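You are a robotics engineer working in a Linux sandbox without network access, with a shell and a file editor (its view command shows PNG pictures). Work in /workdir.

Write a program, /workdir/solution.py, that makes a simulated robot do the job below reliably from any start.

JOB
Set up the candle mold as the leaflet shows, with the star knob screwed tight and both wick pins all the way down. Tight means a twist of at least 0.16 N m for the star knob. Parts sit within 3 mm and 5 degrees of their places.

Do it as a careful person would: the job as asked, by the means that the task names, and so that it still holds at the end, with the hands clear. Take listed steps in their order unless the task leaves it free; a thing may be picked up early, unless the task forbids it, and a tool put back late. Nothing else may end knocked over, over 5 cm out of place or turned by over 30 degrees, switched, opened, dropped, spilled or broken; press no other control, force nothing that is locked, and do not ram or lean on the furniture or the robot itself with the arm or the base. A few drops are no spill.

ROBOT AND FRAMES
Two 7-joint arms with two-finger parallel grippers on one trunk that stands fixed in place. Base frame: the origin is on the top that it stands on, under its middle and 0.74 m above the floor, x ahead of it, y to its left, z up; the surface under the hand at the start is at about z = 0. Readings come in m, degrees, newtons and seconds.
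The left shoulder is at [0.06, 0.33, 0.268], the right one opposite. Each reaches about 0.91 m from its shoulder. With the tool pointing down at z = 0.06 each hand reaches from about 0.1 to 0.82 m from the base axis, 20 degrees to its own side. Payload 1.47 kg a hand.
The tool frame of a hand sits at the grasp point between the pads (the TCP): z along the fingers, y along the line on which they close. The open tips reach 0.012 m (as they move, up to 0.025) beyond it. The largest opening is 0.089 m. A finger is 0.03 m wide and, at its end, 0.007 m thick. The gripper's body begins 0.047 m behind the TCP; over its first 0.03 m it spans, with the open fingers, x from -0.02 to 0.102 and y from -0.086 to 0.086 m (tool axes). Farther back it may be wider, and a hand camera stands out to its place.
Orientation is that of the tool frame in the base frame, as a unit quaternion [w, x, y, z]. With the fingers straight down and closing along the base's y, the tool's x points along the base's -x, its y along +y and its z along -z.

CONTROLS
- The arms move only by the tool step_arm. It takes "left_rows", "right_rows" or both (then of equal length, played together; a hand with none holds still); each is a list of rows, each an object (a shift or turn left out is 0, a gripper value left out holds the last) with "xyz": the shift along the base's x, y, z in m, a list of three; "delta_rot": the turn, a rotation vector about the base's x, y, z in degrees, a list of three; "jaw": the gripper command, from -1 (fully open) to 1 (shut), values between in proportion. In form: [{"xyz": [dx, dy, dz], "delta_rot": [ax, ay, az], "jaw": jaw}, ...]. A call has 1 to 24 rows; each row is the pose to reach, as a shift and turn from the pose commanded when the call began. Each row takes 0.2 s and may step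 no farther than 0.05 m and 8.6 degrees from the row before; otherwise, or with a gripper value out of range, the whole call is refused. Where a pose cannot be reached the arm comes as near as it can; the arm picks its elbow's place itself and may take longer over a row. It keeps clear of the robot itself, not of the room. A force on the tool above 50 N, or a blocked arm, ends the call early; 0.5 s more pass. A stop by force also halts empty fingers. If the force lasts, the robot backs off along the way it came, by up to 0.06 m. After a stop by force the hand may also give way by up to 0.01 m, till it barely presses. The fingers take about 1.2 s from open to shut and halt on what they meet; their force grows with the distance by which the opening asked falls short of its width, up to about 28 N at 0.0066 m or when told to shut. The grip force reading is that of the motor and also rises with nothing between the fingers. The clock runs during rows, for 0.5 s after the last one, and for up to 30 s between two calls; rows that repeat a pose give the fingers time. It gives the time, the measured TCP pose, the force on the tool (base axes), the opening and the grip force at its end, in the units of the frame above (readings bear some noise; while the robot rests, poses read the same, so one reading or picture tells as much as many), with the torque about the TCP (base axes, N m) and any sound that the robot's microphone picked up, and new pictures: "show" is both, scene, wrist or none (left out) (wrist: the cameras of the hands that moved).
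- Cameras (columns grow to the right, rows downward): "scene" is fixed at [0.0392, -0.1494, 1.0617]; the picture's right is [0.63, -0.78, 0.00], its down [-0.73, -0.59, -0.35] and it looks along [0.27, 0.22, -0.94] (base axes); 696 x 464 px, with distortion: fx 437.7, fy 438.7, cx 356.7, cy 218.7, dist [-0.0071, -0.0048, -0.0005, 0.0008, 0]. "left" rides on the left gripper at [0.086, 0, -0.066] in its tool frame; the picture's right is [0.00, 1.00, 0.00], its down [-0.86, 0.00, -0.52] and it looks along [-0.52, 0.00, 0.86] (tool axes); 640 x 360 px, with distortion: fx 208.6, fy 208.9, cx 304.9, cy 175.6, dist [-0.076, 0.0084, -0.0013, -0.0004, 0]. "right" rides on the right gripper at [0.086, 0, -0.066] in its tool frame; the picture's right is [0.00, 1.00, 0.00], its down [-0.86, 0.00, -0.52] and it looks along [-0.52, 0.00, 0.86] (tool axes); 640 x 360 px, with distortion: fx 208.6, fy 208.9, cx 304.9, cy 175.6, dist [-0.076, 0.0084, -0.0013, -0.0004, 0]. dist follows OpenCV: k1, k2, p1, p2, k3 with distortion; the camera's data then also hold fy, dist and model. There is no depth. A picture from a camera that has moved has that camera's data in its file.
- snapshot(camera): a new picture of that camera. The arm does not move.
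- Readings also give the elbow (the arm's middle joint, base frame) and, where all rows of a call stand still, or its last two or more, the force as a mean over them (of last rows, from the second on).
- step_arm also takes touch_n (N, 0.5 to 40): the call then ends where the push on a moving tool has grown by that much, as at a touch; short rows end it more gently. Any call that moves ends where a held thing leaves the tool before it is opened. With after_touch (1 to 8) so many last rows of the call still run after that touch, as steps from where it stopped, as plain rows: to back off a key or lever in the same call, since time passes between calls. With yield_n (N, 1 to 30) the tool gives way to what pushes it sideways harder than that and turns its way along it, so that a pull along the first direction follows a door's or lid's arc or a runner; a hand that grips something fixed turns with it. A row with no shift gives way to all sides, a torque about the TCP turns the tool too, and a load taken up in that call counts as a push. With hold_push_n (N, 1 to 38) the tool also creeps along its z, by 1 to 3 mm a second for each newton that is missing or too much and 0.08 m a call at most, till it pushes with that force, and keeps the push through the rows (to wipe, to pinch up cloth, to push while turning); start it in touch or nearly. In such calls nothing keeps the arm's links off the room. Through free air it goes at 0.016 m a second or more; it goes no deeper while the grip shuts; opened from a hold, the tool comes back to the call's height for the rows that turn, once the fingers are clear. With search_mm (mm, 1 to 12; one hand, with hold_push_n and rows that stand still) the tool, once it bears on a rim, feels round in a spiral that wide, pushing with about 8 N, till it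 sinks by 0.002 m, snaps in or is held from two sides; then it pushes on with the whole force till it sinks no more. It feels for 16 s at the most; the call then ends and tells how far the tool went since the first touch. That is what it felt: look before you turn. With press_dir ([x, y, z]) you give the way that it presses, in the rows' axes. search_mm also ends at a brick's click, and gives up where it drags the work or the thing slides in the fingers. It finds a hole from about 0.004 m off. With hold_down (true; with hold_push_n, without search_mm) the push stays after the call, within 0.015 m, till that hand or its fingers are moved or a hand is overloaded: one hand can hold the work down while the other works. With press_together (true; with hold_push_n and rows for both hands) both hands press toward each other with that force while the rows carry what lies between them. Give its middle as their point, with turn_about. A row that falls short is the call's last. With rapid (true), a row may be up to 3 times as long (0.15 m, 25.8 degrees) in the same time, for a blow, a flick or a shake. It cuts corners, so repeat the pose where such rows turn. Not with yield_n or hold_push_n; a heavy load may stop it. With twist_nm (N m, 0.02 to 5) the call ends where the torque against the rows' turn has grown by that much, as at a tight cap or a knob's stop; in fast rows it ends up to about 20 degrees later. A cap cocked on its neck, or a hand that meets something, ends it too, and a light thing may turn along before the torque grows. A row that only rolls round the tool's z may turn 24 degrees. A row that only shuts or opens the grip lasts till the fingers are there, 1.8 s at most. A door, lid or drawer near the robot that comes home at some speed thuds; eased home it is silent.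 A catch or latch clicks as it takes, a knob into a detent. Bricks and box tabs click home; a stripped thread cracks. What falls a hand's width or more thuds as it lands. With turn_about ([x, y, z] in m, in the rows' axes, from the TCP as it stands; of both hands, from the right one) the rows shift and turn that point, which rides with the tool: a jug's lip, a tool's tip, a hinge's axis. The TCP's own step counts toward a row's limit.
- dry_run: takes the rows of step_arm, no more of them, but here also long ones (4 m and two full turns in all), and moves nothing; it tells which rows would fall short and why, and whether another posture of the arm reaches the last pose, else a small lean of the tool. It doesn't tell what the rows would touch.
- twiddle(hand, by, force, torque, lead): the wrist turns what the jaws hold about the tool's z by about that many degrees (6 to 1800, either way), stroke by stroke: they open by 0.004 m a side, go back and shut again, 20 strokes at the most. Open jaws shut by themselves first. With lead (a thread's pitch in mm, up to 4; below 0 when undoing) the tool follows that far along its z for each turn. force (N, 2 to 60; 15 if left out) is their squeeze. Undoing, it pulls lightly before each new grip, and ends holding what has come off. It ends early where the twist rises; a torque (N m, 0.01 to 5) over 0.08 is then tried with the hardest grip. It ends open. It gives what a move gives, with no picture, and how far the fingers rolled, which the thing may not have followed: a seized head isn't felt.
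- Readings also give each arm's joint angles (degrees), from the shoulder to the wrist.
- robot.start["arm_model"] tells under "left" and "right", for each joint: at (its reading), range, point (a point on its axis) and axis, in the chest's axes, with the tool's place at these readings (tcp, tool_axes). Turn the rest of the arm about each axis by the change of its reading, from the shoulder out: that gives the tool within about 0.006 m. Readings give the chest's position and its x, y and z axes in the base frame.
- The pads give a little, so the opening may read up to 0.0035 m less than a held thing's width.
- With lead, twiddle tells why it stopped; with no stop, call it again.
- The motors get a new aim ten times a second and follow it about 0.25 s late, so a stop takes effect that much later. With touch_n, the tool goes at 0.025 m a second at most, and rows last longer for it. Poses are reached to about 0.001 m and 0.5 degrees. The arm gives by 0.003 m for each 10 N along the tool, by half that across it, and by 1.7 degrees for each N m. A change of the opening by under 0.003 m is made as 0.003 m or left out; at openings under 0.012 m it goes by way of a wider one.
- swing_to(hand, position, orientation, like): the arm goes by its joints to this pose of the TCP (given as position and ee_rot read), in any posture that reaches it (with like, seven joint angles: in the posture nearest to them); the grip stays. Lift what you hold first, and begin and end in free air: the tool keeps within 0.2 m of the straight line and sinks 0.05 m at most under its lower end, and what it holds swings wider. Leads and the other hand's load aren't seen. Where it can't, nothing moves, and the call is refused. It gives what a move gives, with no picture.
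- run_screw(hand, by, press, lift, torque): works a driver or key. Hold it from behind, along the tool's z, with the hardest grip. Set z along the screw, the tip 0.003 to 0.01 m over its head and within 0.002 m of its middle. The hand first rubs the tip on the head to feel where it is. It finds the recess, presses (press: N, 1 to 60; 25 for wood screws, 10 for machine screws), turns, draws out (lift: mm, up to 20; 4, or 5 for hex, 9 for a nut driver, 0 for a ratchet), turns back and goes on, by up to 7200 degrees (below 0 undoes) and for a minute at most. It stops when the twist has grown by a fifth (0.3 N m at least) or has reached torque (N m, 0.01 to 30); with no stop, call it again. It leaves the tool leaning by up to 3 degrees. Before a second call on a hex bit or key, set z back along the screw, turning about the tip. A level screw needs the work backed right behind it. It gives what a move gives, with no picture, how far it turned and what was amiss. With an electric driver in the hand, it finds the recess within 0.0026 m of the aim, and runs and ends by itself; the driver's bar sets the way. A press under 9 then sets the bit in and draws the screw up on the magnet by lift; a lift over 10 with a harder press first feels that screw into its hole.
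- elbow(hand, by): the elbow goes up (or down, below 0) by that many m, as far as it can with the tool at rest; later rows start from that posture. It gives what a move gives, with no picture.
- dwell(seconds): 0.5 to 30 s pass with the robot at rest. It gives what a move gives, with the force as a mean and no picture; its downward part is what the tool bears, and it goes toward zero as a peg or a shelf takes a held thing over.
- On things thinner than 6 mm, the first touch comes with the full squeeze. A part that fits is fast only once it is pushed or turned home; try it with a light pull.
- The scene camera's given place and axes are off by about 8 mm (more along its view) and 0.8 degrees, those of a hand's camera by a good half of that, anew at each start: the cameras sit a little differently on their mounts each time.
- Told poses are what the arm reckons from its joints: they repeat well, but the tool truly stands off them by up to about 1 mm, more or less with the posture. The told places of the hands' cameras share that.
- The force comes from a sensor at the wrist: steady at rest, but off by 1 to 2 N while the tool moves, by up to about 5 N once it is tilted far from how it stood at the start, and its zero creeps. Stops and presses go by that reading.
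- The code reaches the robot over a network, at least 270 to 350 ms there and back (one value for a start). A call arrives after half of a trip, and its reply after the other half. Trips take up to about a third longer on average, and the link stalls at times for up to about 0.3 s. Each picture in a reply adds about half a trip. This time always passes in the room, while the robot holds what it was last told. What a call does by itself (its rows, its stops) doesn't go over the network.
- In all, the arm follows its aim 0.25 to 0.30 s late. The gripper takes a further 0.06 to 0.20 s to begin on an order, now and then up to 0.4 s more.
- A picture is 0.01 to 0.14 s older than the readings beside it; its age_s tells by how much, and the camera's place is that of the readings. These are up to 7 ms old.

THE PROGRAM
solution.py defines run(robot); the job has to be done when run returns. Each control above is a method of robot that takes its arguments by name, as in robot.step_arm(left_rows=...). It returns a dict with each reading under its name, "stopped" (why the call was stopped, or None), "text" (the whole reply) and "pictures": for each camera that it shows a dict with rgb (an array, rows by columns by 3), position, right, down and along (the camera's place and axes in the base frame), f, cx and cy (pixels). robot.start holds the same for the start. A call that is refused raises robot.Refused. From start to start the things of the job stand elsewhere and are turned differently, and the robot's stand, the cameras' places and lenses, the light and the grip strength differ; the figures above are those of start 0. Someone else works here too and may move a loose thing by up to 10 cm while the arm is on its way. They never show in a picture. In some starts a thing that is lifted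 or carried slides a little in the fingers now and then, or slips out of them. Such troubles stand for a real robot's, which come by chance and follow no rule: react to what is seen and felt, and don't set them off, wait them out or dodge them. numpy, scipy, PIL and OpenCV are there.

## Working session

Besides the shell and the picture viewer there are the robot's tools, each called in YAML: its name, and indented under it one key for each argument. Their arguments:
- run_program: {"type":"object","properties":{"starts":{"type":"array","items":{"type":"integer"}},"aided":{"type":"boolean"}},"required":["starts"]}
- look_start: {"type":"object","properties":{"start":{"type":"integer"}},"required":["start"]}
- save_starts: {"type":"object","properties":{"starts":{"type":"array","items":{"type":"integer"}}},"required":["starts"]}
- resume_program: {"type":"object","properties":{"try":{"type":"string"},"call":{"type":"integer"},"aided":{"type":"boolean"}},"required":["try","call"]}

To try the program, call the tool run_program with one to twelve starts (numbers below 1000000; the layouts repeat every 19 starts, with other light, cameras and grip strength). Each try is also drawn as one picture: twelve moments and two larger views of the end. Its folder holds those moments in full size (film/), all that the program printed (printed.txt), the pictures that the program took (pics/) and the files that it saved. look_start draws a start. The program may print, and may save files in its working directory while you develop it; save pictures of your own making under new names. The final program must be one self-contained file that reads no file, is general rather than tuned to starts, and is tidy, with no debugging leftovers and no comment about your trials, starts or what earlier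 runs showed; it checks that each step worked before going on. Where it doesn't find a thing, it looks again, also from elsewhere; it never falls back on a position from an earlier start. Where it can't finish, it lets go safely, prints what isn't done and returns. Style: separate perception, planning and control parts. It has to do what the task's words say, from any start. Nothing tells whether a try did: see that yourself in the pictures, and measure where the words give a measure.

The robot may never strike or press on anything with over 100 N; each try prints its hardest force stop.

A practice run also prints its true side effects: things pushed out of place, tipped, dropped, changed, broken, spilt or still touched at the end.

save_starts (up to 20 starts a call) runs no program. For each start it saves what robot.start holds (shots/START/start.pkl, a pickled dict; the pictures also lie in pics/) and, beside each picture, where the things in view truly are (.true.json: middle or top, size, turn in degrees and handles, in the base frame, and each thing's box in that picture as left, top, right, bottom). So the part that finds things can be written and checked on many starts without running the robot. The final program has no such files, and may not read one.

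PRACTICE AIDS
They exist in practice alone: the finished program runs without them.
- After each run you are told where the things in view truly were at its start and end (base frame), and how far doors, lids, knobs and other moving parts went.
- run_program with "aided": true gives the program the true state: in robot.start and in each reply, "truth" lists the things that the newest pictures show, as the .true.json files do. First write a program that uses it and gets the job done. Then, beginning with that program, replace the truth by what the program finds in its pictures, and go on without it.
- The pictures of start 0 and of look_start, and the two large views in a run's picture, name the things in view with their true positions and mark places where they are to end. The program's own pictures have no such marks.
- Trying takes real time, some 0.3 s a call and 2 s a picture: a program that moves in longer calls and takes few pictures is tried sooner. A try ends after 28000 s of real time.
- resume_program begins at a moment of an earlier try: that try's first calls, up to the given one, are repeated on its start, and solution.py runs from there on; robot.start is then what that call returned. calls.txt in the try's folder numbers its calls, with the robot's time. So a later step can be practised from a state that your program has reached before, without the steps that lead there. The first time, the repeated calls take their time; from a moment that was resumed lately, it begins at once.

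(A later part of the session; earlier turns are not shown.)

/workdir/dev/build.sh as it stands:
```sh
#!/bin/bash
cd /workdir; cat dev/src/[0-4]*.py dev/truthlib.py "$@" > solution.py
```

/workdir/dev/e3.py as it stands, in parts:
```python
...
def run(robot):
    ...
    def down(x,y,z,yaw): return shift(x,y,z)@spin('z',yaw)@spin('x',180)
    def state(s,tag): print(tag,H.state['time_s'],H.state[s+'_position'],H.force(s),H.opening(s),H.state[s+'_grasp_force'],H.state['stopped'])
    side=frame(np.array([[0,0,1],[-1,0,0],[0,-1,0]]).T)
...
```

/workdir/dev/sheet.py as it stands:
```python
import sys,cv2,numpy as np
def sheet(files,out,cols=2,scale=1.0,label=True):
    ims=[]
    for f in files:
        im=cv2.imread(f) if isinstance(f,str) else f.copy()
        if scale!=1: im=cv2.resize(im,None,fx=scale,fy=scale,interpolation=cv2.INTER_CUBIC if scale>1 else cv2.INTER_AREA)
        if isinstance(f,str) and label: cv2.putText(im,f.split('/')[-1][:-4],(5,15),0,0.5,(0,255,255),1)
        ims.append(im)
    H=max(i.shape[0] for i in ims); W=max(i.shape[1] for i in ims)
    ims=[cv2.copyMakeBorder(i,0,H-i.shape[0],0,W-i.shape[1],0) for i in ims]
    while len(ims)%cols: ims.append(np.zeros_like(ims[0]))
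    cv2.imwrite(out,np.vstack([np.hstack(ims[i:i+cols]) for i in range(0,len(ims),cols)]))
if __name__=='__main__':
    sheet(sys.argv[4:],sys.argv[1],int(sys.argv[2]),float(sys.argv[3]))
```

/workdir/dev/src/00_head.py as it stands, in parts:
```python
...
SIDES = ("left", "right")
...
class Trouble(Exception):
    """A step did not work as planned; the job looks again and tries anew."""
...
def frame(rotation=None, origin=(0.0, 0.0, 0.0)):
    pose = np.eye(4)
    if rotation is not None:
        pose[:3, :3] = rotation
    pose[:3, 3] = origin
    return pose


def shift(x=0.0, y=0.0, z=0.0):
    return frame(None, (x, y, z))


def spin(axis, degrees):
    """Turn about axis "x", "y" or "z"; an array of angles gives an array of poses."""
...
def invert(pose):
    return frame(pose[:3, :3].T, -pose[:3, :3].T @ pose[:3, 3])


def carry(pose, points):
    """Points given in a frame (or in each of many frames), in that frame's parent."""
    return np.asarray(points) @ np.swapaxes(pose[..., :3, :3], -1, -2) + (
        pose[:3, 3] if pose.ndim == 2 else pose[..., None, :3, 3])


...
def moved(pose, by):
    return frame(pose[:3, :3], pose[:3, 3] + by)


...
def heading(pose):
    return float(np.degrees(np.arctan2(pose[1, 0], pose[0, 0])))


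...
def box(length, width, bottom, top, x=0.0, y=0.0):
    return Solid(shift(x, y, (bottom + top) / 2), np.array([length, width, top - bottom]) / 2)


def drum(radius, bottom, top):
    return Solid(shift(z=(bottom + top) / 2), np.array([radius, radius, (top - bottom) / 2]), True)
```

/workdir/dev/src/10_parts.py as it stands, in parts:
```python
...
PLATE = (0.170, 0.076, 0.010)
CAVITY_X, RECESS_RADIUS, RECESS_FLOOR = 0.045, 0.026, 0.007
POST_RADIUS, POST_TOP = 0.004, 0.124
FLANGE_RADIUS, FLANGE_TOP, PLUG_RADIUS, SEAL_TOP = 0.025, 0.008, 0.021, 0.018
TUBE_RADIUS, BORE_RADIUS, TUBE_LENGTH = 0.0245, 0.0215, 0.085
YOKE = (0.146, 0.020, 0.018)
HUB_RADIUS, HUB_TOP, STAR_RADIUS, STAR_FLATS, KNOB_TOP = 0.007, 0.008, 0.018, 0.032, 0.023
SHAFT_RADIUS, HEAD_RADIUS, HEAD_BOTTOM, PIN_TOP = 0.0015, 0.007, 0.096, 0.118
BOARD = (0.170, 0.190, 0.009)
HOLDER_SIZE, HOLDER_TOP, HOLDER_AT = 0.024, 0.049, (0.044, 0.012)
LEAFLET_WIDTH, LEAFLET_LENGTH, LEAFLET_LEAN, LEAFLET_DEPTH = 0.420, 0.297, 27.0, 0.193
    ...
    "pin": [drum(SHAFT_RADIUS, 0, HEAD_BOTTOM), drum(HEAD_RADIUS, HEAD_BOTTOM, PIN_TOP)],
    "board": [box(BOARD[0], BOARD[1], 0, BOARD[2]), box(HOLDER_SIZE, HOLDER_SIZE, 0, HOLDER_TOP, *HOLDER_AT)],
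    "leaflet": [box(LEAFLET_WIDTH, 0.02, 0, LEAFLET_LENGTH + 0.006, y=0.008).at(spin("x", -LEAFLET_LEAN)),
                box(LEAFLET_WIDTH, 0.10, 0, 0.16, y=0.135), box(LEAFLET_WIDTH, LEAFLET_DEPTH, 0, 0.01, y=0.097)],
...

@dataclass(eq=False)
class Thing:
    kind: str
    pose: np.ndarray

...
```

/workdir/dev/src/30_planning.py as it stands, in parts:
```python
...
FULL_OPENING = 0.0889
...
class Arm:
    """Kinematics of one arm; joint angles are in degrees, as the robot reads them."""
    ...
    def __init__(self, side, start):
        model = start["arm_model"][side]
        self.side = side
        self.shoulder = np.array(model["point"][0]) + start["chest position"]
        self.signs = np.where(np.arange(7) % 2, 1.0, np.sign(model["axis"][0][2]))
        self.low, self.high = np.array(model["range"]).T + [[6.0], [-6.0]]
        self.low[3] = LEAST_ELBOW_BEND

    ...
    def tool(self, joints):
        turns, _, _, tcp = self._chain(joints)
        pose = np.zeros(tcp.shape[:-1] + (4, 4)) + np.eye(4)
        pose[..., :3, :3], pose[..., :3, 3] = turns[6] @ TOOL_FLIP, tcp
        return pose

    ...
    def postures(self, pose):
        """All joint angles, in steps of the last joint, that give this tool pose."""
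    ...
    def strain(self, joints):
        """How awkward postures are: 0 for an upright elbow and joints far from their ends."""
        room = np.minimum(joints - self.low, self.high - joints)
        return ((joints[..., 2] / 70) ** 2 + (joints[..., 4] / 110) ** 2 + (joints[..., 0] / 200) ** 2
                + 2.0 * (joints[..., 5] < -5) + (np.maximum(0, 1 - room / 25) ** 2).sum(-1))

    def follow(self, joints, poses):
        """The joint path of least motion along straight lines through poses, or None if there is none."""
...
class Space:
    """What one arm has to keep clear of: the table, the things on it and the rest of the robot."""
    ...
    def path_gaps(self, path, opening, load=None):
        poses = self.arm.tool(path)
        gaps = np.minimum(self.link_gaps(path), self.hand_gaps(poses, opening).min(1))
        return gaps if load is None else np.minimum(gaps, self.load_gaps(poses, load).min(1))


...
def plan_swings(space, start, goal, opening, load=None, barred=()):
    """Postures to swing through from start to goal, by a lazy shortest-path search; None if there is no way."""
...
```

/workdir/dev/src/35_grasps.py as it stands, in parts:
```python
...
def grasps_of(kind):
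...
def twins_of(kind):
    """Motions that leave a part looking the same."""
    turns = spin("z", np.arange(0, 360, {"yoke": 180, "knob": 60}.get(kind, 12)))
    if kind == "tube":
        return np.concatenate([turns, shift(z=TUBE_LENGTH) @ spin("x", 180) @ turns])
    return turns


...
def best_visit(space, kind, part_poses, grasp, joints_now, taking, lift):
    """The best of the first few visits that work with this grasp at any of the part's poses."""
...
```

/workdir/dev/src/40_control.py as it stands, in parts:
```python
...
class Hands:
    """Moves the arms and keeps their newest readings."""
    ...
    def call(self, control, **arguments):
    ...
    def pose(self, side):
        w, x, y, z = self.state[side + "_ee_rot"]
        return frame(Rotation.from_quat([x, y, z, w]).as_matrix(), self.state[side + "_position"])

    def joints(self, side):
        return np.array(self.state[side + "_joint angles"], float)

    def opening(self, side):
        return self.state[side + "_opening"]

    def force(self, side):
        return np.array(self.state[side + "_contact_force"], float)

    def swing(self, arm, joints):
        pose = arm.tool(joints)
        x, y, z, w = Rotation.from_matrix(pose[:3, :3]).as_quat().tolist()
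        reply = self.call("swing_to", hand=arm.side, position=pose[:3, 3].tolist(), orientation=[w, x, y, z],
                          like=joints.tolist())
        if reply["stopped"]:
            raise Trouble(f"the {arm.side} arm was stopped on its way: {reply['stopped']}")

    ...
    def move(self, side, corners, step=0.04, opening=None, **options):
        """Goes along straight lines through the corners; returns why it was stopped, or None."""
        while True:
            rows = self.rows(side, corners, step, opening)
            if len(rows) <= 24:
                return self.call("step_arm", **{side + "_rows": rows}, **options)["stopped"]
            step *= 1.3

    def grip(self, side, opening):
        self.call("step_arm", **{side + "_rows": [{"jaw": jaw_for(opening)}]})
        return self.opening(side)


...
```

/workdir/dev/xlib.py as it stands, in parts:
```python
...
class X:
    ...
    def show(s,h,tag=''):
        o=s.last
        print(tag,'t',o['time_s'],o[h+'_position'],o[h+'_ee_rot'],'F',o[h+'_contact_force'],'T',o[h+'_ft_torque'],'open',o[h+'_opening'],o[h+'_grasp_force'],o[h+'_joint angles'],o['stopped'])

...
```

View /workdir/start0/pics/000_scene.png

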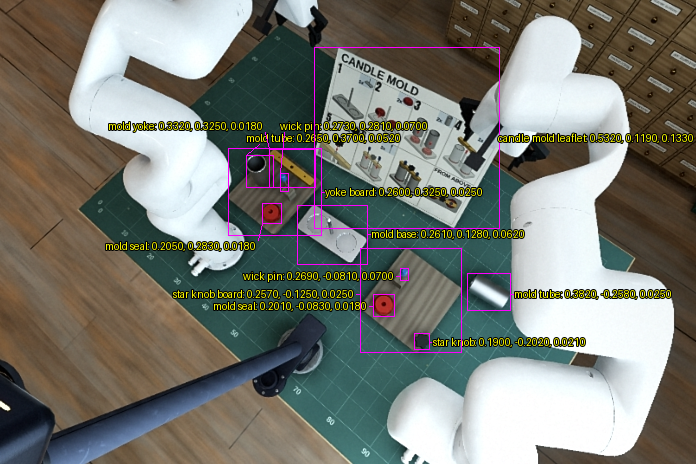

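```bash
cd /workdir; ls runs/006_start9 runs/006_start9/pics | head -80; cat shots/0/pics/000_scene.true.json | head -60; python3 - <<'E'
import pickle
for r in ['006_start9','006_start20','005_start1','004_start0']:
    L=pickle.load(open(f'runs/{r}/log.pkl','rb'))
    print(r,len(L), [l.get('tag') for l in L] if isinstance(L[0],dict) else type(L[0]))
    print(list(L[0].keys()) if isinstance(L[0],dict) else '')
E
```

```text
runs/006_start9:
calls.txt
film
film.png
log.pkl
pics
printed.txt
solution.py

runs/006_start9/pics:
000_left.json
000_left.png
000_right.json
000_right.png
000_scene.json
000_scene.png
004_left.json
004_left.png
006_left.json
006_left.png
009_left.json
009_left.png
011_left.json
011_left.png
014_left.json
014_left.png
016_left.json
016_left.png
019_left.json
019_left.png
022_scene.json
022_scene.png
024_right.json
024_right.png
026_right.json
026_right.png
030_right.json
030_right.png
033_right.json
033_right.png
037_left.json
037_left.png
041_left.json
041_left.png
051_scene.json
051_scene.png
053_right.json
053_right.png
055_right.json
055_right.png
059_right.json
059_right.png
061_right.json
061_right.png
066_left.json
066_left.png
070_left.json
070_left.png
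082_scene.json
082_scene.png
085_right.json
085_right.png
088_right.json
088_right.png
091_right.json
091_right.png
094_right.json
094_right.png
098_left.json
098_left.png
102_left.json
102_left.png
113_scene.json
113_scene.png
115_right.json
115_right.png
117_right.json
117_right.png
121_right.json
121_right.png
{"time_s": 0.0, "things": [{"name": "mold base", "centre": [0.261, 0.128, 0.062], "size": [0.17, 0.076, 0.124], "yaw": -85.0, "tilt": 0, "foot_top_z": [0.0, 0.124], "box": [297, 205, 367, 264]}, {"name": "mold seal", "centre": [0.205, 0.283, 0.018], "size": [0.05, 0.05, 0.018], "yaw": -90.0, "tilt": 0, "foot_top_z": [0.009, 0.027], "box": [262, 203, 281, 223]}, {"name": "mold tube", "centre": [0.265, 0.37, 0.052], "size": [0.049, 0.049, 0.085], "yaw": -90.0, "tilt": 0, "foot_top_z": [0.009, 0.094], "box": [246, 155, 273, 187]}, {"name": "wick pin", "centre": [0.273, 0.281, 0.07], "size": [0.014, 0.014, 0.118], "yaw": -90.0, "tilt": 1, "foot_top_z": [0.011, 0.129], "box": [280, 173, 288, 191]}, {"name": "mold seal", "centre": [0.201, -0.083, 0.018], "size": [0.05, 0.05, 0.018], "yaw": -90.0, "tilt": 0, "foot_top_z": [0.009, 0.027], "box": [373, 294, 394, 316]}, {"name": "mold tube", "centre": [0.382, -0.258, 0.025], "size": [0.049, 0.049, 0.085], "yaw": 7.0, "tilt": 90, "foot_top_z": [-0.005, 0.054], "box": [467, 273, 510, 310]}, {"name": "wick pin", "centre": [0.269, -0.081, 0.07], "size": [0.014, 0.014, 0.118], "yaw": -90.0, "tilt": 1, "foot_top_z": [0.011, 0.129], "box": [400, 268, 408, 280]}, {"name": "mold yoke", "centre": [0.332, 0.325, 0.018], "size": [0.146, 0.02, 0.018], "yaw": -90.0, "tilt": 0, "foot_top_z": [0.009, 0.027], "box": [269, 149, 315, 187]}, {"name": "star knob", "centre": [0.19, -0.202, 0.021], "size": [0.036, 0.032, 0.023], "yaw": 169.0, "tilt":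 0, "foot_top_z": [0.009, 0.032], "box": [414, 333, 429, 349]}, {"name": "candle mold leaflet", "centre": [0.532, 0.119, 0.133], "size": [0.42, 0.193, 0.265], "yaw": -82.0, "tilt": 0, "foot_top_z": [0.0, 0.265], "box": [314, 47, 499, 228]}, {"name": "yoke board", "centre": [0.26, 0.325, 0.025], "size": [0.17, 0.19, 0.049], "yaw": -90.0, "tilt": 0, "foot_top_z": [0.0, 0.049], "box": [228, 148, 321, 235]}, {"name": "star knob board", "centre": [0.257, -0.125, 0.025], "size": [0.17, 0.19, 0.049], "yaw": -90.0, "tilt": 0, "foot_top_z": [0.0, 0.049], "box": [360, 248, 461, 352]}]}006_start9 31 ['cal', 'cal', 'cal', 'cal', 'cal', 'cal', 'cal', 'seal hover', 'seal near', 'seal gripped', 'seal lifted', 'seal side', 'seal under', 'yoke hover', 'yoke near', 'yoke gripped', 'yoke lifted', 'yoke side', 'yoke under', 'pin hover', 'pin near', 'pin gripped', 'pin lifted', 'pin side', 'pin under', 'tube hover', 'tube near', 'tube gripped', 'tube lifted', 'tube side', 'tube under']
['tag', 'side', 'pic', 'state', 'truth']
006_start20 13 ['cal', 'cal', 'cal', 'cal', 'cal', 'cal', 'cal', 'knob hover', 'knob near', 'knob gripped', 'knob lifted', 'knob side', 'knob under']
['tag', 'side', 'pic', 'state', 'truth']
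005_start1 16 ['grip', 'grip', 'grip', 'grip', 'grip', 'grip', 'grip', 'grip', 'base', 'base', 'base', 'base', 'base', 'base', 'base', 'base']
['stopped', 'text', 'taken', 'pictures', 'tag', 'state']
004_start0 12 ['', '', '', '', '', '', '', '', '', '', '', '']
['stopped', 'text', 'taken', 'truth', 'pictures', 'tag']
```

```bash
cd /workdir; P=runs/006_start9/pics; python3 dev/sheet.py /tmp/a.png 3 1.0 $P/004_left.png $P/006_left.png $P/011_left.png $P/024_right.png $P/026_right.png $P/033_right.png $P/053_right.png $P/061_right.png $P/085_right.png $P/094_right.png $P/115_right.png $P/123_right.png; ls $P | grep png | tail -8
```

```text
102_left.png
113_scene.png
115_right.png
117_right.png
121_right.png
123_right.png
128_left.png
131_left.png
```

View /tmp/a.png

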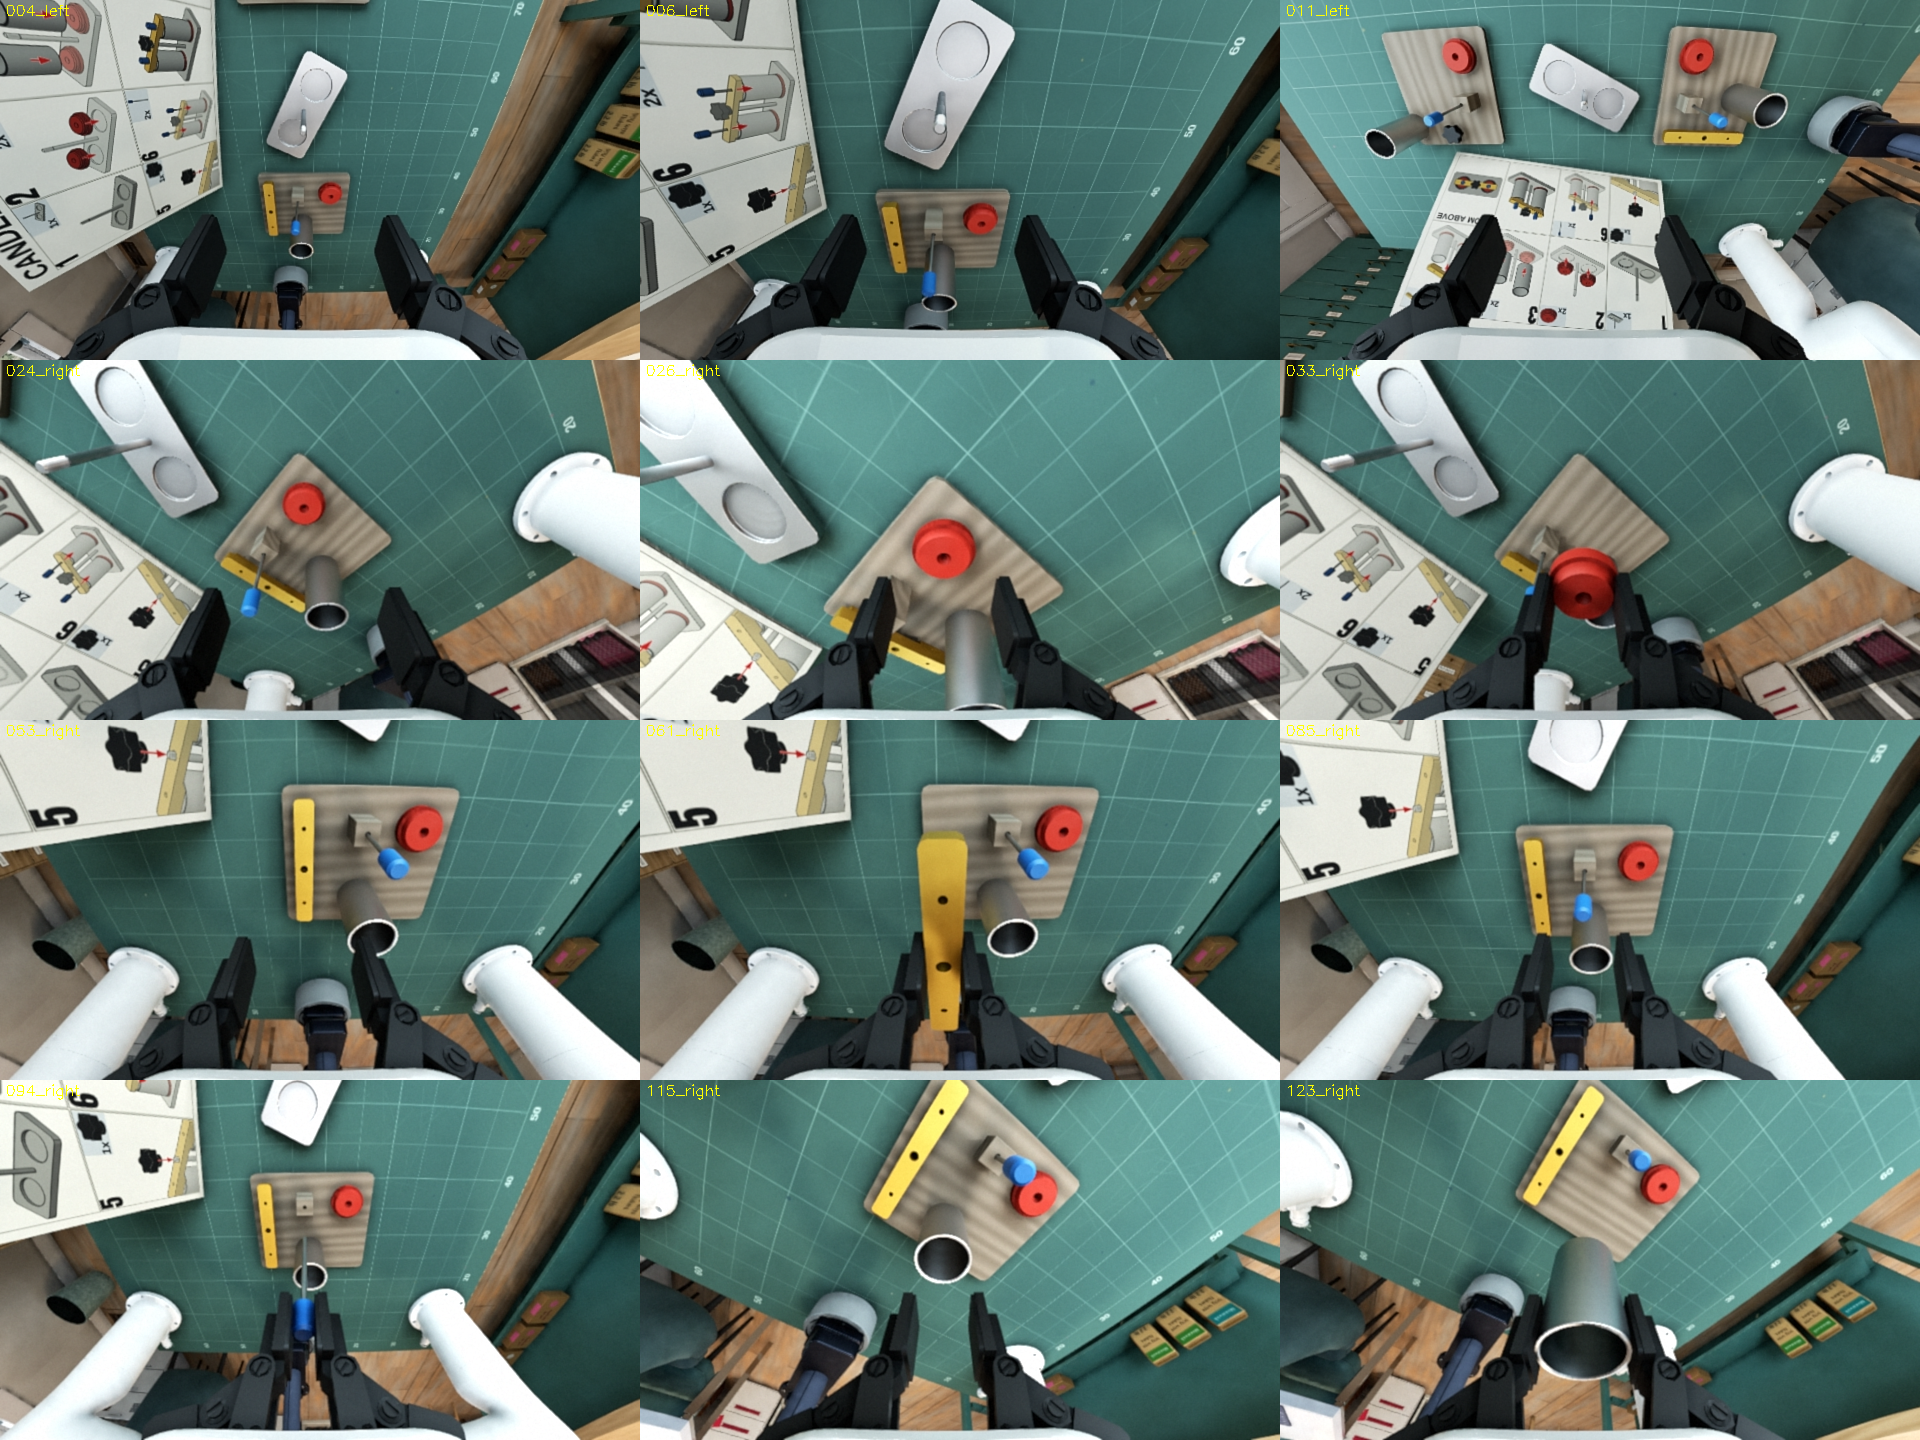

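```bash
cd /workdir; python3 - <<'E'
import json
for s in range(19):
    t=json.load(open(f'shots/{s}/pics/000_scene.true.json'))['things']
    import glob
    d={}
    for f in glob.glob(f'shots/{s}/pics/*.true.json'):
        for x in json.load(open(f))['things']: d[(x['name'],tuple(x['centre']))]=x
    print(s,' '.join('%s(%.2f,%.2f%s)'%(k[0].split()[-1][:4],k[1][0],k[1][1],(',t%d'%x['tilt']) if x['tilt']>3 else '') for k,x in sorted(d.items()) if 'board' not in k[0]))
E
cat runs/006_start9/calls.txt | head -30; grep -n "" runs/006_start9/printed.txt | cut -c1-200 | tail -12
```

```text
0 leaf(0.53,0.12) base(0.26,0.13) seal(0.20,-0.08) seal(0.20,0.28) tube(0.27,0.37) tube(0.38,-0.26,t90) yoke(0.33,0.33) knob(0.19,-0.20) pin(0.27,-0.08) pin(0.27,0.28)
1 leaf(0.60,-0.20) base(0.51,0.04) seal(0.31,0.10) seal(0.68,0.10) tube(0.21,0.10) tube(0.77,0.04) yoke(0.72,-0.03) knob(0.21,-0.00) pin(0.31,0.03) pin(0.68,0.03)
2 leaf(0.54,0.22) base(0.49,-0.04) seal(0.32,-0.10) seal(0.70,0.03) tube(0.23,-0.04) tube(0.78,-0.11) yoke(0.28,0.03) knob(0.76,0.01) pin(0.32,-0.03) pin(0.68,-0.03)
3 leaf(0.54,0.22) base(0.48,-0.04) seal(0.27,-0.10) seal(0.66,-0.08) tube(0.18,-0.04) tube(0.81,-0.16,t90) yoke(0.23,0.03) knob(0.70,0.04) pin(0.27,-0.03) pin(0.64,-0.03)
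4 leaf(0.56,0.20) base(0.48,-0.05) seal(0.32,-0.10) seal(0.71,-0.09) tube(0.23,-0.04) tube(0.85,0.09,t90) yoke(0.28,0.03) knob(0.69,0.03) pin(0.32,-0.03) pin(0.68,-0.03)
5 leaf(0.58,-0.22) base(0.52,0.05) seal(0.32,0.10) seal(0.68,0.10) tube(0.22,0.11) tube(0.77,0.04) yoke(0.72,-0.03) knob(0.24,-0.04) pin(0.32,0.03) pin(0.68,0.03)
6 leaf(0.61,0.36) base(0.52,-0.05) seal(0.32,-0.10) seal(0.72,-0.11) tube(0.23,-0.04) tube(0.79,0.02) yoke(0.28,0.03) knob(0.72,0.03) pin(0.32,-0.03) pin(0.69,-0.04)
7 leaf(0.51,0.15) base(0.25,0.12) seal(0.18,-0.17) seal(0.20,0.28) tube(0.25,-0.17) tube(0.27,0.37) yoke(0.33,0.33) knob(0.22,-0.09) pin(0.27,-0.08) pin(0.27,0.28)
8 leaf(0.51,-0.00) base(0.25,0.12) seal(0.16,-0.13,t24) seal(0.20,0.28) tube(0.27,0.37) tube(0.38,-0.26,t90) yoke(0.33,0.33) knob(0.34,-0.11) pin(0.27,-0.08) pin(0.27,0.28)
9 leaf(0.55,0.20) base(0.49,-0.04) seal(0.32,-0.10) seal(0.68,-0.10) tube(0.23,-0.04) tube(0.81,0.02) yoke(0.28,0.03) knob(0.72,0.03) pin(0.32,-0.03) pin(0.68,-0.03)
10 leaf(0.52,0.16) base(0.26,0.12) seal(0.20,0.28) seal(0.36,-0.20,t17) tube(0.25,-0.27,t90) tube(0.27,0.37) yoke(0.33,0.33) knob(0.17,-0.19) pin(0.27,-0.08) pin(0.27,0.28)
11 leaf(0.60,0.20) base(0.48,-0.05) seal(0.32,-0.10) seal(0.73,-0.12) tube(0.23,-0.04) tube(0.74,-0.03) yoke(0.28,0.03) knob(0.76,0.04) pin(0.32,-0.03) pin(0.68,-0.03)
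1 4.4 s swing_to
2 9.3 s swing_to
3 9.7 s snapshot
4 11.6 s step_arm
5 12.0 s snapshot
6 14.5 s step_arm
7 14.9 s snapshot
8 17.1 s step_arm
9 17.4 s snapshot
10 22.1 s step_arm
11 22.5 s snapshot
12 25.2 s step_arm
13 25.6 s snapshot
14 27.5 s step_arm
15 27.9 s snapshot
16 34.6 s swing_to
17 34.9 s snapshot
18 37.7 s swing_to
19 38.1 s snapshot
20 39.8 s step_arm
21 40.2 s snapshot
22 42.9 s step_arm
23 45.1 s step_arm
24 45.6 s snapshot
25 47.6 s step_arm
26 48.0 s snapshot
27 51.0 s swing_to
28 52.5 s step_arm
29 52.9 s snapshot
30 54.4 s step_arm
39:tube plan 0.04642534255981445 0.1883718945719504 [ 53.61446524 -21.64390199   6.20631498 147.3661645    2.81815343
40:  54.19542284  21.73670576]
41:swing right [53.6, -21.6, 6.2, 147.4, 2.8, 54.2, 21.7] [52.1, -21.7, 7.6, 147.4, 3.5, 54.2, 21.1] 153.0
42:near 154.8 [0.2295, -0.0349, 0.1274] [0.8 0.7 0.1] 0.067 0.1 None
43:at 158.1 [0.2303, -0.0348, 0.0869] [ 0.6  0.8 -0.4] 0.067 0.0 None
44:shut 160.3 [0.2303, -0.0349, 0.0869] [ 0.7  0.8 -0.2] 0.0482 26.6 None
45:lifted 162.7 [0.2297, -0.035, 0.223] [ 0.6  0.8 -0.7] 0.0482 26.8 None
46:swing right [53.0, -35.0, 0.0, 120.0, 0.0, 95.0, 46.4] [51.7, -34.9, 0.8, 119.9, 0.5, 95.1, 45.8] 165.2
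47:swing right [29.3, 5.5, 5.6, 53.6, -0.6, 120.9, 124.5] [31.1, 5.9, 3.4, 53.0, -0.4, 121.2, 124.4] 167.9
48:swing right [53.3, -35.0, 0.0, 120.0, 0.0, 95.0, 47.3] [55.5, -35.3, -1.4, 120.3, -0.7, 94.8, 48.4] 180.7
49:swing right [53.6, -25.1, 5.8, 141.9, 2.8, 63.1, 21.6] [52.1, -25.0, 7.1, 141.7, 3.5, 63.3, 21.0] 182.7
50:put 186.2 [0.2295, -0.035, 0.087] [0.5 0.6 0.5] 0.0482 26.6 stopped in row 1 (right hand): the force on the tool changed by as much as was asked; the commanded pose now lies on the row's line, as fTraceback (most recent call last):
  File "<stdin>", line 3, in <module>
FileNotFoundError: [Errno 2] No such file or directory: 'shots/12/pics/000_scene.true.json'
```

```bash
cd /workdir; python3 - <<'E'
import re
p='dev/src/10_parts.py'; s=open(p).read()
s=s.replace("FLANGE_RADIUS, FLANGE_TOP, PLUG_RADIUS, SEAL_TOP = 0.025, 0.008, 0.021, 0.018","FLANGE_RADIUS, FLANGE_TOP, PLUG_RADIUS, SEAL_TOP = 0.025, 0.010, 0.021, 0.018")
s=s.replace("0.007, 0.008, 0.018, 0.032, 0.023","0.008, 0.011, 0.018, 0.032, 0.023")
s=s.replace("= 0.0015, 0.007, 0.096","= 0.002, 0.007, 0.096")
s=s.replace("HOLDER_SIZE, HOLDER_TOP, HOLDER_AT = 0.024, 0.049, (0.044, 0.012)","HOLDER_RADIUS, HOLDER_TOP = 0.016, 0.049")
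s=s.replace("""    "board": [box(BOARD[0], BOARD[1], 0, BOARD[2]), box(HOLDER_SIZE, HOLDER_SIZE, 0, HOLDER_TOP, *HOLDER_AT)],
""","""    "board": [box(BOARD[0], BOARD[1], 0, BOARD[2])],
    "holder": [drum(HOLDER_RADIUS, 0, HOLDER_TOP)],
""")
s=s.replace('''

@dataclass(eq=False)
class Thing:''','''
TUBE_SEAT = RECESS_FLOOR + FLANGE_TOP
YOKE_TOP = TUBE_SEAT + TUBE_LENGTH + YOKE[2] - BOSS_HEIGHT
SEAT_HEIGHT = {"seal": RECESS_FLOOR, "tube": TUBE_SEAT, "yoke": YOKE_TOP - YOKE[2], "knob": YOKE_TOP,
               "pin": YOKE_TOP - HEAD_BOTTOM}
ENTRY_DEPTH = {"seal": PLATE[2] - RECESS_FLOOR, "tube": SEAL_TOP - FLANGE_TOP, "knob": POST_TOP - YOKE_TOP,
               "yoke": POST_TOP - YOKE_TOP + YOKE[2] - BOSS_HEIGHT, "pin": HEAD_BOTTOM}


def seat_of(kind, end):
    """A part's pose on the base, at its end -1 or 1, or (0) on the post."""
    return shift(end * CAVITY_X, 0, SEAT_HEIGHT[kind])


@dataclass(eq=False)
class Thing:''')
s=s.replace("YOKE = (0.146, 0.020, 0.018)","YOKE, BOSS_HEIGHT = (0.146, 0.020, 0.018), 0.006")
open(p,'w').write(s)
E
cat > dev/e4.py <<'E'

import pickle,time
STEPS=[("seal",-1),("seal",1),("tube",-1),("tube",1),("yoke",0),("knob",0),("pin",-1),("pin",1)]
OTHER={'left':'right','right':'left'}
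def down(x,y,z,yaw,pitch=0): return shift(x,y,z)@spin('z',yaw)@spin('x',180)@spin('y',pitch)
class Job:
    def __init__(s,robot):
        s.H=Hands(robot); s.robot=robot; s.arms={h:Arm(h,robot.start) for h in SIDES}; s.log=[]
        s.things=things_from_truth(robot.start['truth']); s.placed=[]; s.parked=set()
    def shot(s,h,tag):
        o=s.H.call('snapshot',camera=h)
        s.log.append(dict(tag=tag,side=h,pic=o['pictures'][h],state={k:v for k,v in s.H.state.items() if k not in('pictures','text','truth','arm_model')},truth=o['truth']))
        pickle.dump(s.log[-1],open('view%03d.pkl'%len(s.log),'wb')); s.log[-1]=None
        seen=things_from_truth(o['truth'])
        for t in seen:
            if t.kind=='holder': continue
            same=[u for u in s.things if u.kind==t.kind]
            n={'seal':2,'tube':2,'pin':2,'board':2}.get(t.kind,1)
            d=[np.linalg.norm(u.pose[:3,3]-t.pose[:3,3]) for u in same]
            if len(same)<n and min(d+[1])>0.03: s.things.append(t); continue
            u=same[int(np.argmin(d))]
            if u is getattr(s,'held',None): s.truth_held=t
            if t.kind in('seal','pin') or (t.kind=='tube' and t.tilt<45): u.pose=frame(u.pose[:3,:3] if u.tilt<1 else None,t.pose[:3,3])
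            else: u.pose=t.pose
        return o
    @property
    def base(s): return [t for t in s.things if t.kind=='base'][0]
    def space(s,h,without=None,joints=None):
        return Space(s.arms[h],[t for t in s.things if t is not without],s.arms[OTHER[h]],s.H.joints(OTHER[h]) if joints is None else joints)
    def travel(s,h,q,without=None,load=None):
        path=plan_swings(s.space(h,without),s.H.joints(h),q,s.H.opening(h),load)
        if path is None: raise Trouble('no way')
        for n in path: s.H.swing(s.arms[h],n)
        s.parked.discard(h)
    def posture(s,h,T):
        qs=s.arms[h].postures(T); return qs[np.argmin(s.arms[h].strain(qs))]
    def park_joints(s,h):
        g=1 if h=='left' else -1
        return s.posture(h,down(0.2,g*0.6,0.40,g*60))
    def park(s,h):
        if h not in s.parked: s.travel(h,s.park_joints(h)); s.parked.add(h)
    def state(s,h,tag):
        st=s.H.state; print('  ',tag,st['time_s'],st[h+'_position'],s.H.force(h).tolist(),st[h+'_ft_torque'],s.H.opening(h),(st['stopped'] or '')[:int(200 if 'search' in tag or 'tw' in tag else 0)])
    def survey(s):
        s.H.call('step_arm',**{h+'_rows':[{'xyz':[0,0,(0.38-s.H.pose(h)[2,3])*k/3]} for k in (1,2,3)] for h in SIDES})
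        for h,g in (('right',-1),('left',1)):
            s.park(OTHER[h])
            for T in (down(0.32,g*0.2,0.38,0,15),down(0.5,0,0.38,-g*90,15)):
                s.travel(h,s.posture(h,T)); s.shot(h,'survey')
            b=s.base.pose
            yaw0=np.degrees(np.arctan2(b[1,3]-g*0.33,b[0,3]-0.06))
            for dy in (-100,0,100):
                T=down(b[0,3],b[1,3],0.20,yaw0+dy)@shift(-0.03)
                qs=s.arms[h].postures(T)
                if not len(qs): print('no cal pose'); continue
                try: s.travel(h,s.posture(h,T)); s.shot(h,'cal')
                except Trouble as e: print('cal',h,dy,e)
    def plan(s,thing,goals,entry,grasps):
        best=None; kind=thing.kind; twins=twins_of(kind)
        spaces={h:s.space(h,thing,s.park_joints(OTHER[h])) for h in SIDES}
        for g in sorted(grasps,key=lambda g:g.cost):
            if best and g.cost+0.5>best[0]: break
            for h in SIDES:
                take=best_visit(spaces[h],kind,thing.pose@twins,g,s.H.joints(h),True,0.05 if kind=='pin' else 0.02)
                put=take and best_visit(spaces[h],kind,goals@twins,g,take.joints,False,entry)
                if put and (best is None or g.cost+take.cost+put.cost<best[0]): best=(g.cost+take.cost+put.cost,h,g,take,put)
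        return best
    def take(s,thing,h,g,v):
        s.park(OTHER[h]); s.travel(h,v.joints); was=thing.pose.copy(); s.shot(h,thing.kind+' hover')
        if np.linalg.norm(was[:3,3]-thing.pose[:3,3])>0.005: raise Trouble('moved')
        s.H.move(h,[v.way_in[1]],opening=g.wide); s.shot(h,thing.kind+' near')
        if np.linalg.norm(was[:3,3]-thing.pose[:3,3])>0.005: s.H.move(h,[v.way_in[0]]); raise Trouble('moved')
        s.H.move(h,[v.way_in[2]],touch_n=5); s.state(h,'at'); s.H.grip(h,0); s.state(h,'shut')
        s.H.move(h,v.way_out); s.held=thing
        thing.pose=s.H.pose(h)@invert(g.pose); s.shot(h,thing.kind+' lifted')
        load=Thing(thing.kind,invert(g.pose)); s.measure(h,load)
        return load
    def measure(s,h,load):
        c=carry(invert(s.H.pose(h)),s.truth_held.centre); c0=carry(load.pose,[0,0,s.truth_held.height/2])
        print('   in hand',((c-c0)*1000).round(1),s.truth_held.raw['tilt'],s.H.opening(h))
        if np.linalg.norm(c-c0)>0.03: raise SystemExit('lost')
        load.pose[:3,3]+=c-c0
    def put(s,thing,h,g,load,end,v):
        kind=thing.kind; entry=ENTRY_DEPTH[kind]; was=s.base.pose.copy()
        s.travel(h,v.joints,without=thing,load=load); thing.pose=s.H.pose(h)@load.pose; s.shot(h,kind+' over'); s.measure(h,load)
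        part=s.base.pose@invert(was)@v.way_in[2]@invert(g.pose)
        T=part@invert(load.pose)
        s.H.move(h,[moved(T,(0,0,entry+0.012))]); thing.pose=s.H.pose(h)@load.pose; s.shot(h,kind+' above')
        s.H.move(h,[moved(T,(0,0,entry+0.004))]); s.state(h,'ready'); print('   seat z',T[2,3].round(4))
        for k in range(8):
            left=s.H.pose(h)[2,3]-T[2,3]+0.004
            goal=moved(T,(0,0,left-0.004-min(left,0.023)))
            st=s.H.move(h,[goal],step=0.001,touch_n=3); s.state(h,'down')
            if st or left<0.023: break
        thing.pose=s.H.pose(h)@load.pose; s.shot(h,kind+' touched'); print('   ',s.truth_held.raw)
        if kind=='knob':
            for k in range(4):
                o=s.H.call('twiddle',hand=h,by=1080,lead=1.25,torque=0.2); s.state(h,'twiddle'); print('   ',o['text'][:500]); s.shot(h,'knob turned'); print('   ',s.truth_held.raw,s.base.pose[:3,3],heading(s.base.pose))
                if o['stopped']: break
        else:
            for f in (5,10,20,30):
                s.H.call('step_arm',**{h+'_rows':[{}]*4},hold_push_n=f,press_dir=[0,0,-1]); s.state(h,'push %d'%f)
            s.shot(h,kind+' pushed'); print('   ',s.truth_held.raw)
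        s.H.grip(h,g.wide); P=s.H.pose(h); s.H.move(h,[P@shift(z=-0.04)]); s.shot(h,kind+' released'); print('   ',s.truth_held.raw,s.base.pose[:3,3],heading(s.base.pose))
        s.held=None; s.H.move(h,[v.way_out[1]],opening=FULL_OPENING); s.placed.append(thing); s.shot(h,kind+' done')
    def run(s):
        s.survey()
        for kind,end in STEPS:
            for attempt in range(3):
                try:
                    plans=[(s.plan(t,s.base.pose@seat_of(kind,end),ENTRY_DEPTH[kind]+0.01,[g for g in grasps_of(kind) if kind!='knob' or g.pitch==0]),t) for t in s.things if t.kind==kind and t not in s.placed]
                    (cost,h,g,take,put),t=min([p for p in plans if p[0]],key=lambda p:p[0][0])
                    print(kind,end,h,'pitch',g.pitch,'cost',round(cost,1),'t',s.H.state['time_s'])
                    load=s.take(t,h,g,take); s.put(t,h,g,load,end,put); break
                except Trouble as e: print('trouble',e)
        for h in SIDES: s.park(h)
def run(robot): Job(robot).run()
E
cat > dev/truthlib.py <<'E'

def things_from_truth(truth):
    out=[]
    for t in truth:
        kind=t['name'].split()[-1]; c=np.array(t['centre']); R=spin('z',t['yaw'])
        if kind=='leaflet': T=shift(c[0],c[1])@R@shift(y=-0.0965)
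        elif kind=='board': T=shift(c[0],c[1])@R
        else: T=shift(*c)@R@spin('x',t['tilt'] if t['tilt']>3 else 0)@shift(z=-t['size'][2]/2)
        out.append(Thing(kind,T)); out[-1].centre=c; out[-1].height=t['size'][2]; out[-1].raw={k:t[k] for k in('centre','yaw','tilt')}
        if kind=='pin' and abs(c[2]-0.07)<0.003: out.append(Thing('holder',shift(c[0],c[1])))
    return out
E
dev/build.sh dev/e4.py; cat > dev/mock0.py <<'E'
import sys,pickle,json,time,glob
sys.path.insert(0,'/workdir')
import numpy as np, solution as S
from scipy.spatial.transform import Rotation
def all_truth(st):
    d={}
    for f in glob.glob(f'/workdir/shots/{st}/pics/*.true.json'):
        for x in json.load(open(f))['things']: d[(x['name'],tuple(x['centre']))]=x
    return list(d.values())
class Mock:
    class Refused(Exception): pass
    def __init__(s,st):
        s.start=pickle.load(open(f'/workdir/shots/{st}/start.pkl','rb')); s.truth=all_truth(st); s.start['truth']=s.truth
        s.arms={h:S.Arm(h,s.start) for h in S.SIDES}; s.q={h:np.array(s.start[h+'_joint angles']) for h in S.SIDES}; s.op={h:0.0889 for h in S.SIDES}
    def out(s):
        o=dict(s.start); o['stopped']=None
        for h in S.SIDES:
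            T=s.arms[h].tool(s.q[h]); x,y,z,w=Rotation.from_matrix(T[:3,:3]).as_quat()
            o[h+'_position']=T[:3,3].round(4).tolist(); o[h+'_ee_rot']=[w,x,y,z]; o[h+'_joint angles']=s.q[h].round(1).tolist(); o[h+'_opening']=s.op[h]
        return o
    def snapshot(s,camera): return dict(pictures={camera:None},truth=s.truth)
    def swing_to(s,hand,position,orientation,like): s.q[hand]=np.array(like); return s.out()
    def step_arm(s,**k):
        for h in S.SIDES:
            if h+'_rows' in k:
                T=s.arms[h].tool(s.q[h]); ps=[S.frame(Rotation.from_rotvec(r.get('delta_rot',[0,0,0]),degrees=True).as_matrix()@T[:3,:3],T[:3,3]+r.get('xyz',[0,0,0])) for r in k[h+'_rows']]
                path=s.arms[h].follow(s.q[h],ps); assert path is not None,(h,s.q[h])
                o='left' if h=='right' else 'right'
                g=S.Space(s.arms[h],[],s.arms[o],s.q[o]).path_gaps(path,s.op[h]).min()
                if g<0: print('   close to the robot',h,g)
                s.q[h]=path[-1]
        return s.out()
if __name__=='__main__':
    import os; os.chdir('/tmp'); S.run(Mock(int(sys.argv[1])))
E
cat > dev/t4.py <<'E'
from mock0 import *
import os; os.chdir('/tmp')
for st in map(int,sys.argv[1:]):
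    t0=time.time(); J=S.Job(Mock(st)); print('== start',st)
    try: J.survey()
    except S.Trouble as e: print('survey',e)
    line=''
    for kind,end in S.STEPS:
        plans=[(J.plan(t,J.base.pose@S.seat_of(kind,end),S.ENTRY_DEPTH[kind]+0.01,[g for g in S.grasps_of(kind) if kind!='knob' or g.pitch==0]),t) for t in J.things if t.kind==kind and t not in J.placed]
        ok=[p for p in plans if p[0]]
        if ok:
            (cost,h,g,take,put),t=min(ok,key=lambda p:p[0][0]); line+=f' {kind}:{h[0]}{g.pitch}({cost:.1f})'
        else: t=plans[0][1]; line+=f' {kind}:NONE'
        t.pose=J.base.pose@S.seat_of(kind,end); J.placed.append(t)
    print(line,round(time.time()-t0,1))
E
cd dev; python3 t4.py 0 1 2 3 4 5 6 7 8 9 10 11 13 14 15 16 17 18
```

```text
== start 0
 seal:r0(1.7) seal:r0(1.6) tube:r10(1.2) tube:r-40(5.8) yoke:l0(3.2) knob:l0(1.0) pin:r0(1.7) pin:r0(1.7) 26.8
== start 1
 seal:r0(1.4) seal:l0(1.1) tube:r0(0.7) tube:l20(1.6) yoke:r10(3.9) knob:l0(0.7) pin:r0(1.6) pin:r10(1.9) 11.1
== start 2
 seal:l0(1.1) seal:l10(2.1) tube:r0(0.6) tube:r10(1.3) yoke:l0(2.5) knob:NONE pin:l0(1.3) pin:r0(1.6) 9.1
== start 3
 seal:l0(1.0) seal:r0(1.2) tube:l0(0.6) tube:r-50(6.1) yoke:r0(2.7) knob:l0(0.9) pin:l0(1.3) pin:r0(1.3) 9.6
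== start 4
 seal:l0(1.0) seal:r0(1.1) tube:r0(0.6) tube:NONE yoke:l0(2.5) knob:l0(1.2) pin:l0(1.3) pin:r0(1.6) 7.2
== start 5
 seal:l10(1.4) seal:l0(1.0) tube:r0(0.6) tube:l20(1.6) yoke:r10(3.2) knob:l0(0.6) pin:r0(1.6) pin:r10(1.8) 10.4
== start 6
 seal:r0(1.0) seal:l0(1.4) tube:r0(0.6) tube:l20(2.3) yoke:l0(2.6) knob:NONE pin:l0(1.3) pin:r10(1.6) 10.0
== start 7
 seal:r10(2.1) seal:l10(1.8) tube:r10(1.2) tube:l0(1.0) yoke:r0(3.2) knob:l0(1.1) pin:r0(1.6) pin:r0(1.7) 27.3
== start 8
 seal:r10(2.1) seal:l0(1.1) tube:r10(1.2) tube:r-40(6.1) yoke:r0(3.3) knob:l0(1.3) pin:r0(1.6) pin:r0(1.7) 30.5
== start 9
 seal:r0(1.0) seal:r10(1.5) tube:r0(0.7) tube:r30(2.9) yoke:l0(2.5) knob:NONE pin:l0(1.3) pin:r0(1.6) 10.1
== start 10
 seal:r10(1.5) seal:r0(1.7) tube:r10(1.2) tube:l-60(6.9) yoke:l0(3.2) knob:l0(1.0) pin:r0(1.7) pin:r0(1.9) 24.8
== start 11
 seal:l0(1.0) seal:r10(1.3) tube:r0(0.6) tube:r10(1.1) yoke:l0(2.5) knob:NONE pin:l0(1.3) pin:r0(1.6) 8.5
== start 13
 seal:l0(1.0) seal:r0(1.0) tube:r0(0.7) tube:l10(0.7) yoke:l0(2.5) knob:NONE pin:l0(1.3) pin:r0(1.6) 8.7
== start 14
 seal:r10(2.1) seal:l0(1.2) tube:r10(1.2) tube:r50(6.1) yoke:r0(3.3) knob:l0(1.0) pin:r0(1.6) pin:r0(1.7) 26.8
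== start 15
 seal:r10(2.2) seal:l0(1.3) tube:r10(1.2) tube:l-50(6.3) yoke:r0(3.3) knob:l0(1.0) pin:r0(1.7) pin:r0(1.8) 27.8
== start 16
 seal:l10(1.4) seal:r0(1.3) tube:r0(0.7) tube:l20(1.6) yoke:r10(3.3) knob:l0(0.6) pin:r0(1.6) pin:r10(1.9) 12.9
== start 17
 seal:r0(0.9) seal:l0(1.4) tube:r0(0.6) tube:r-50(6.3) yoke:l0(2.5) knob:NONE pin:l0(1.3) pin:r0(1.6) 8.3
== start 18
 seal:r10(2.1) seal:l0(1.3) tube:r10(1.2) tube:l0(1.2) yoke:r0(3.2) knob:NONE pin:r0(1.7) pin:r0(1.7) 22.4
```

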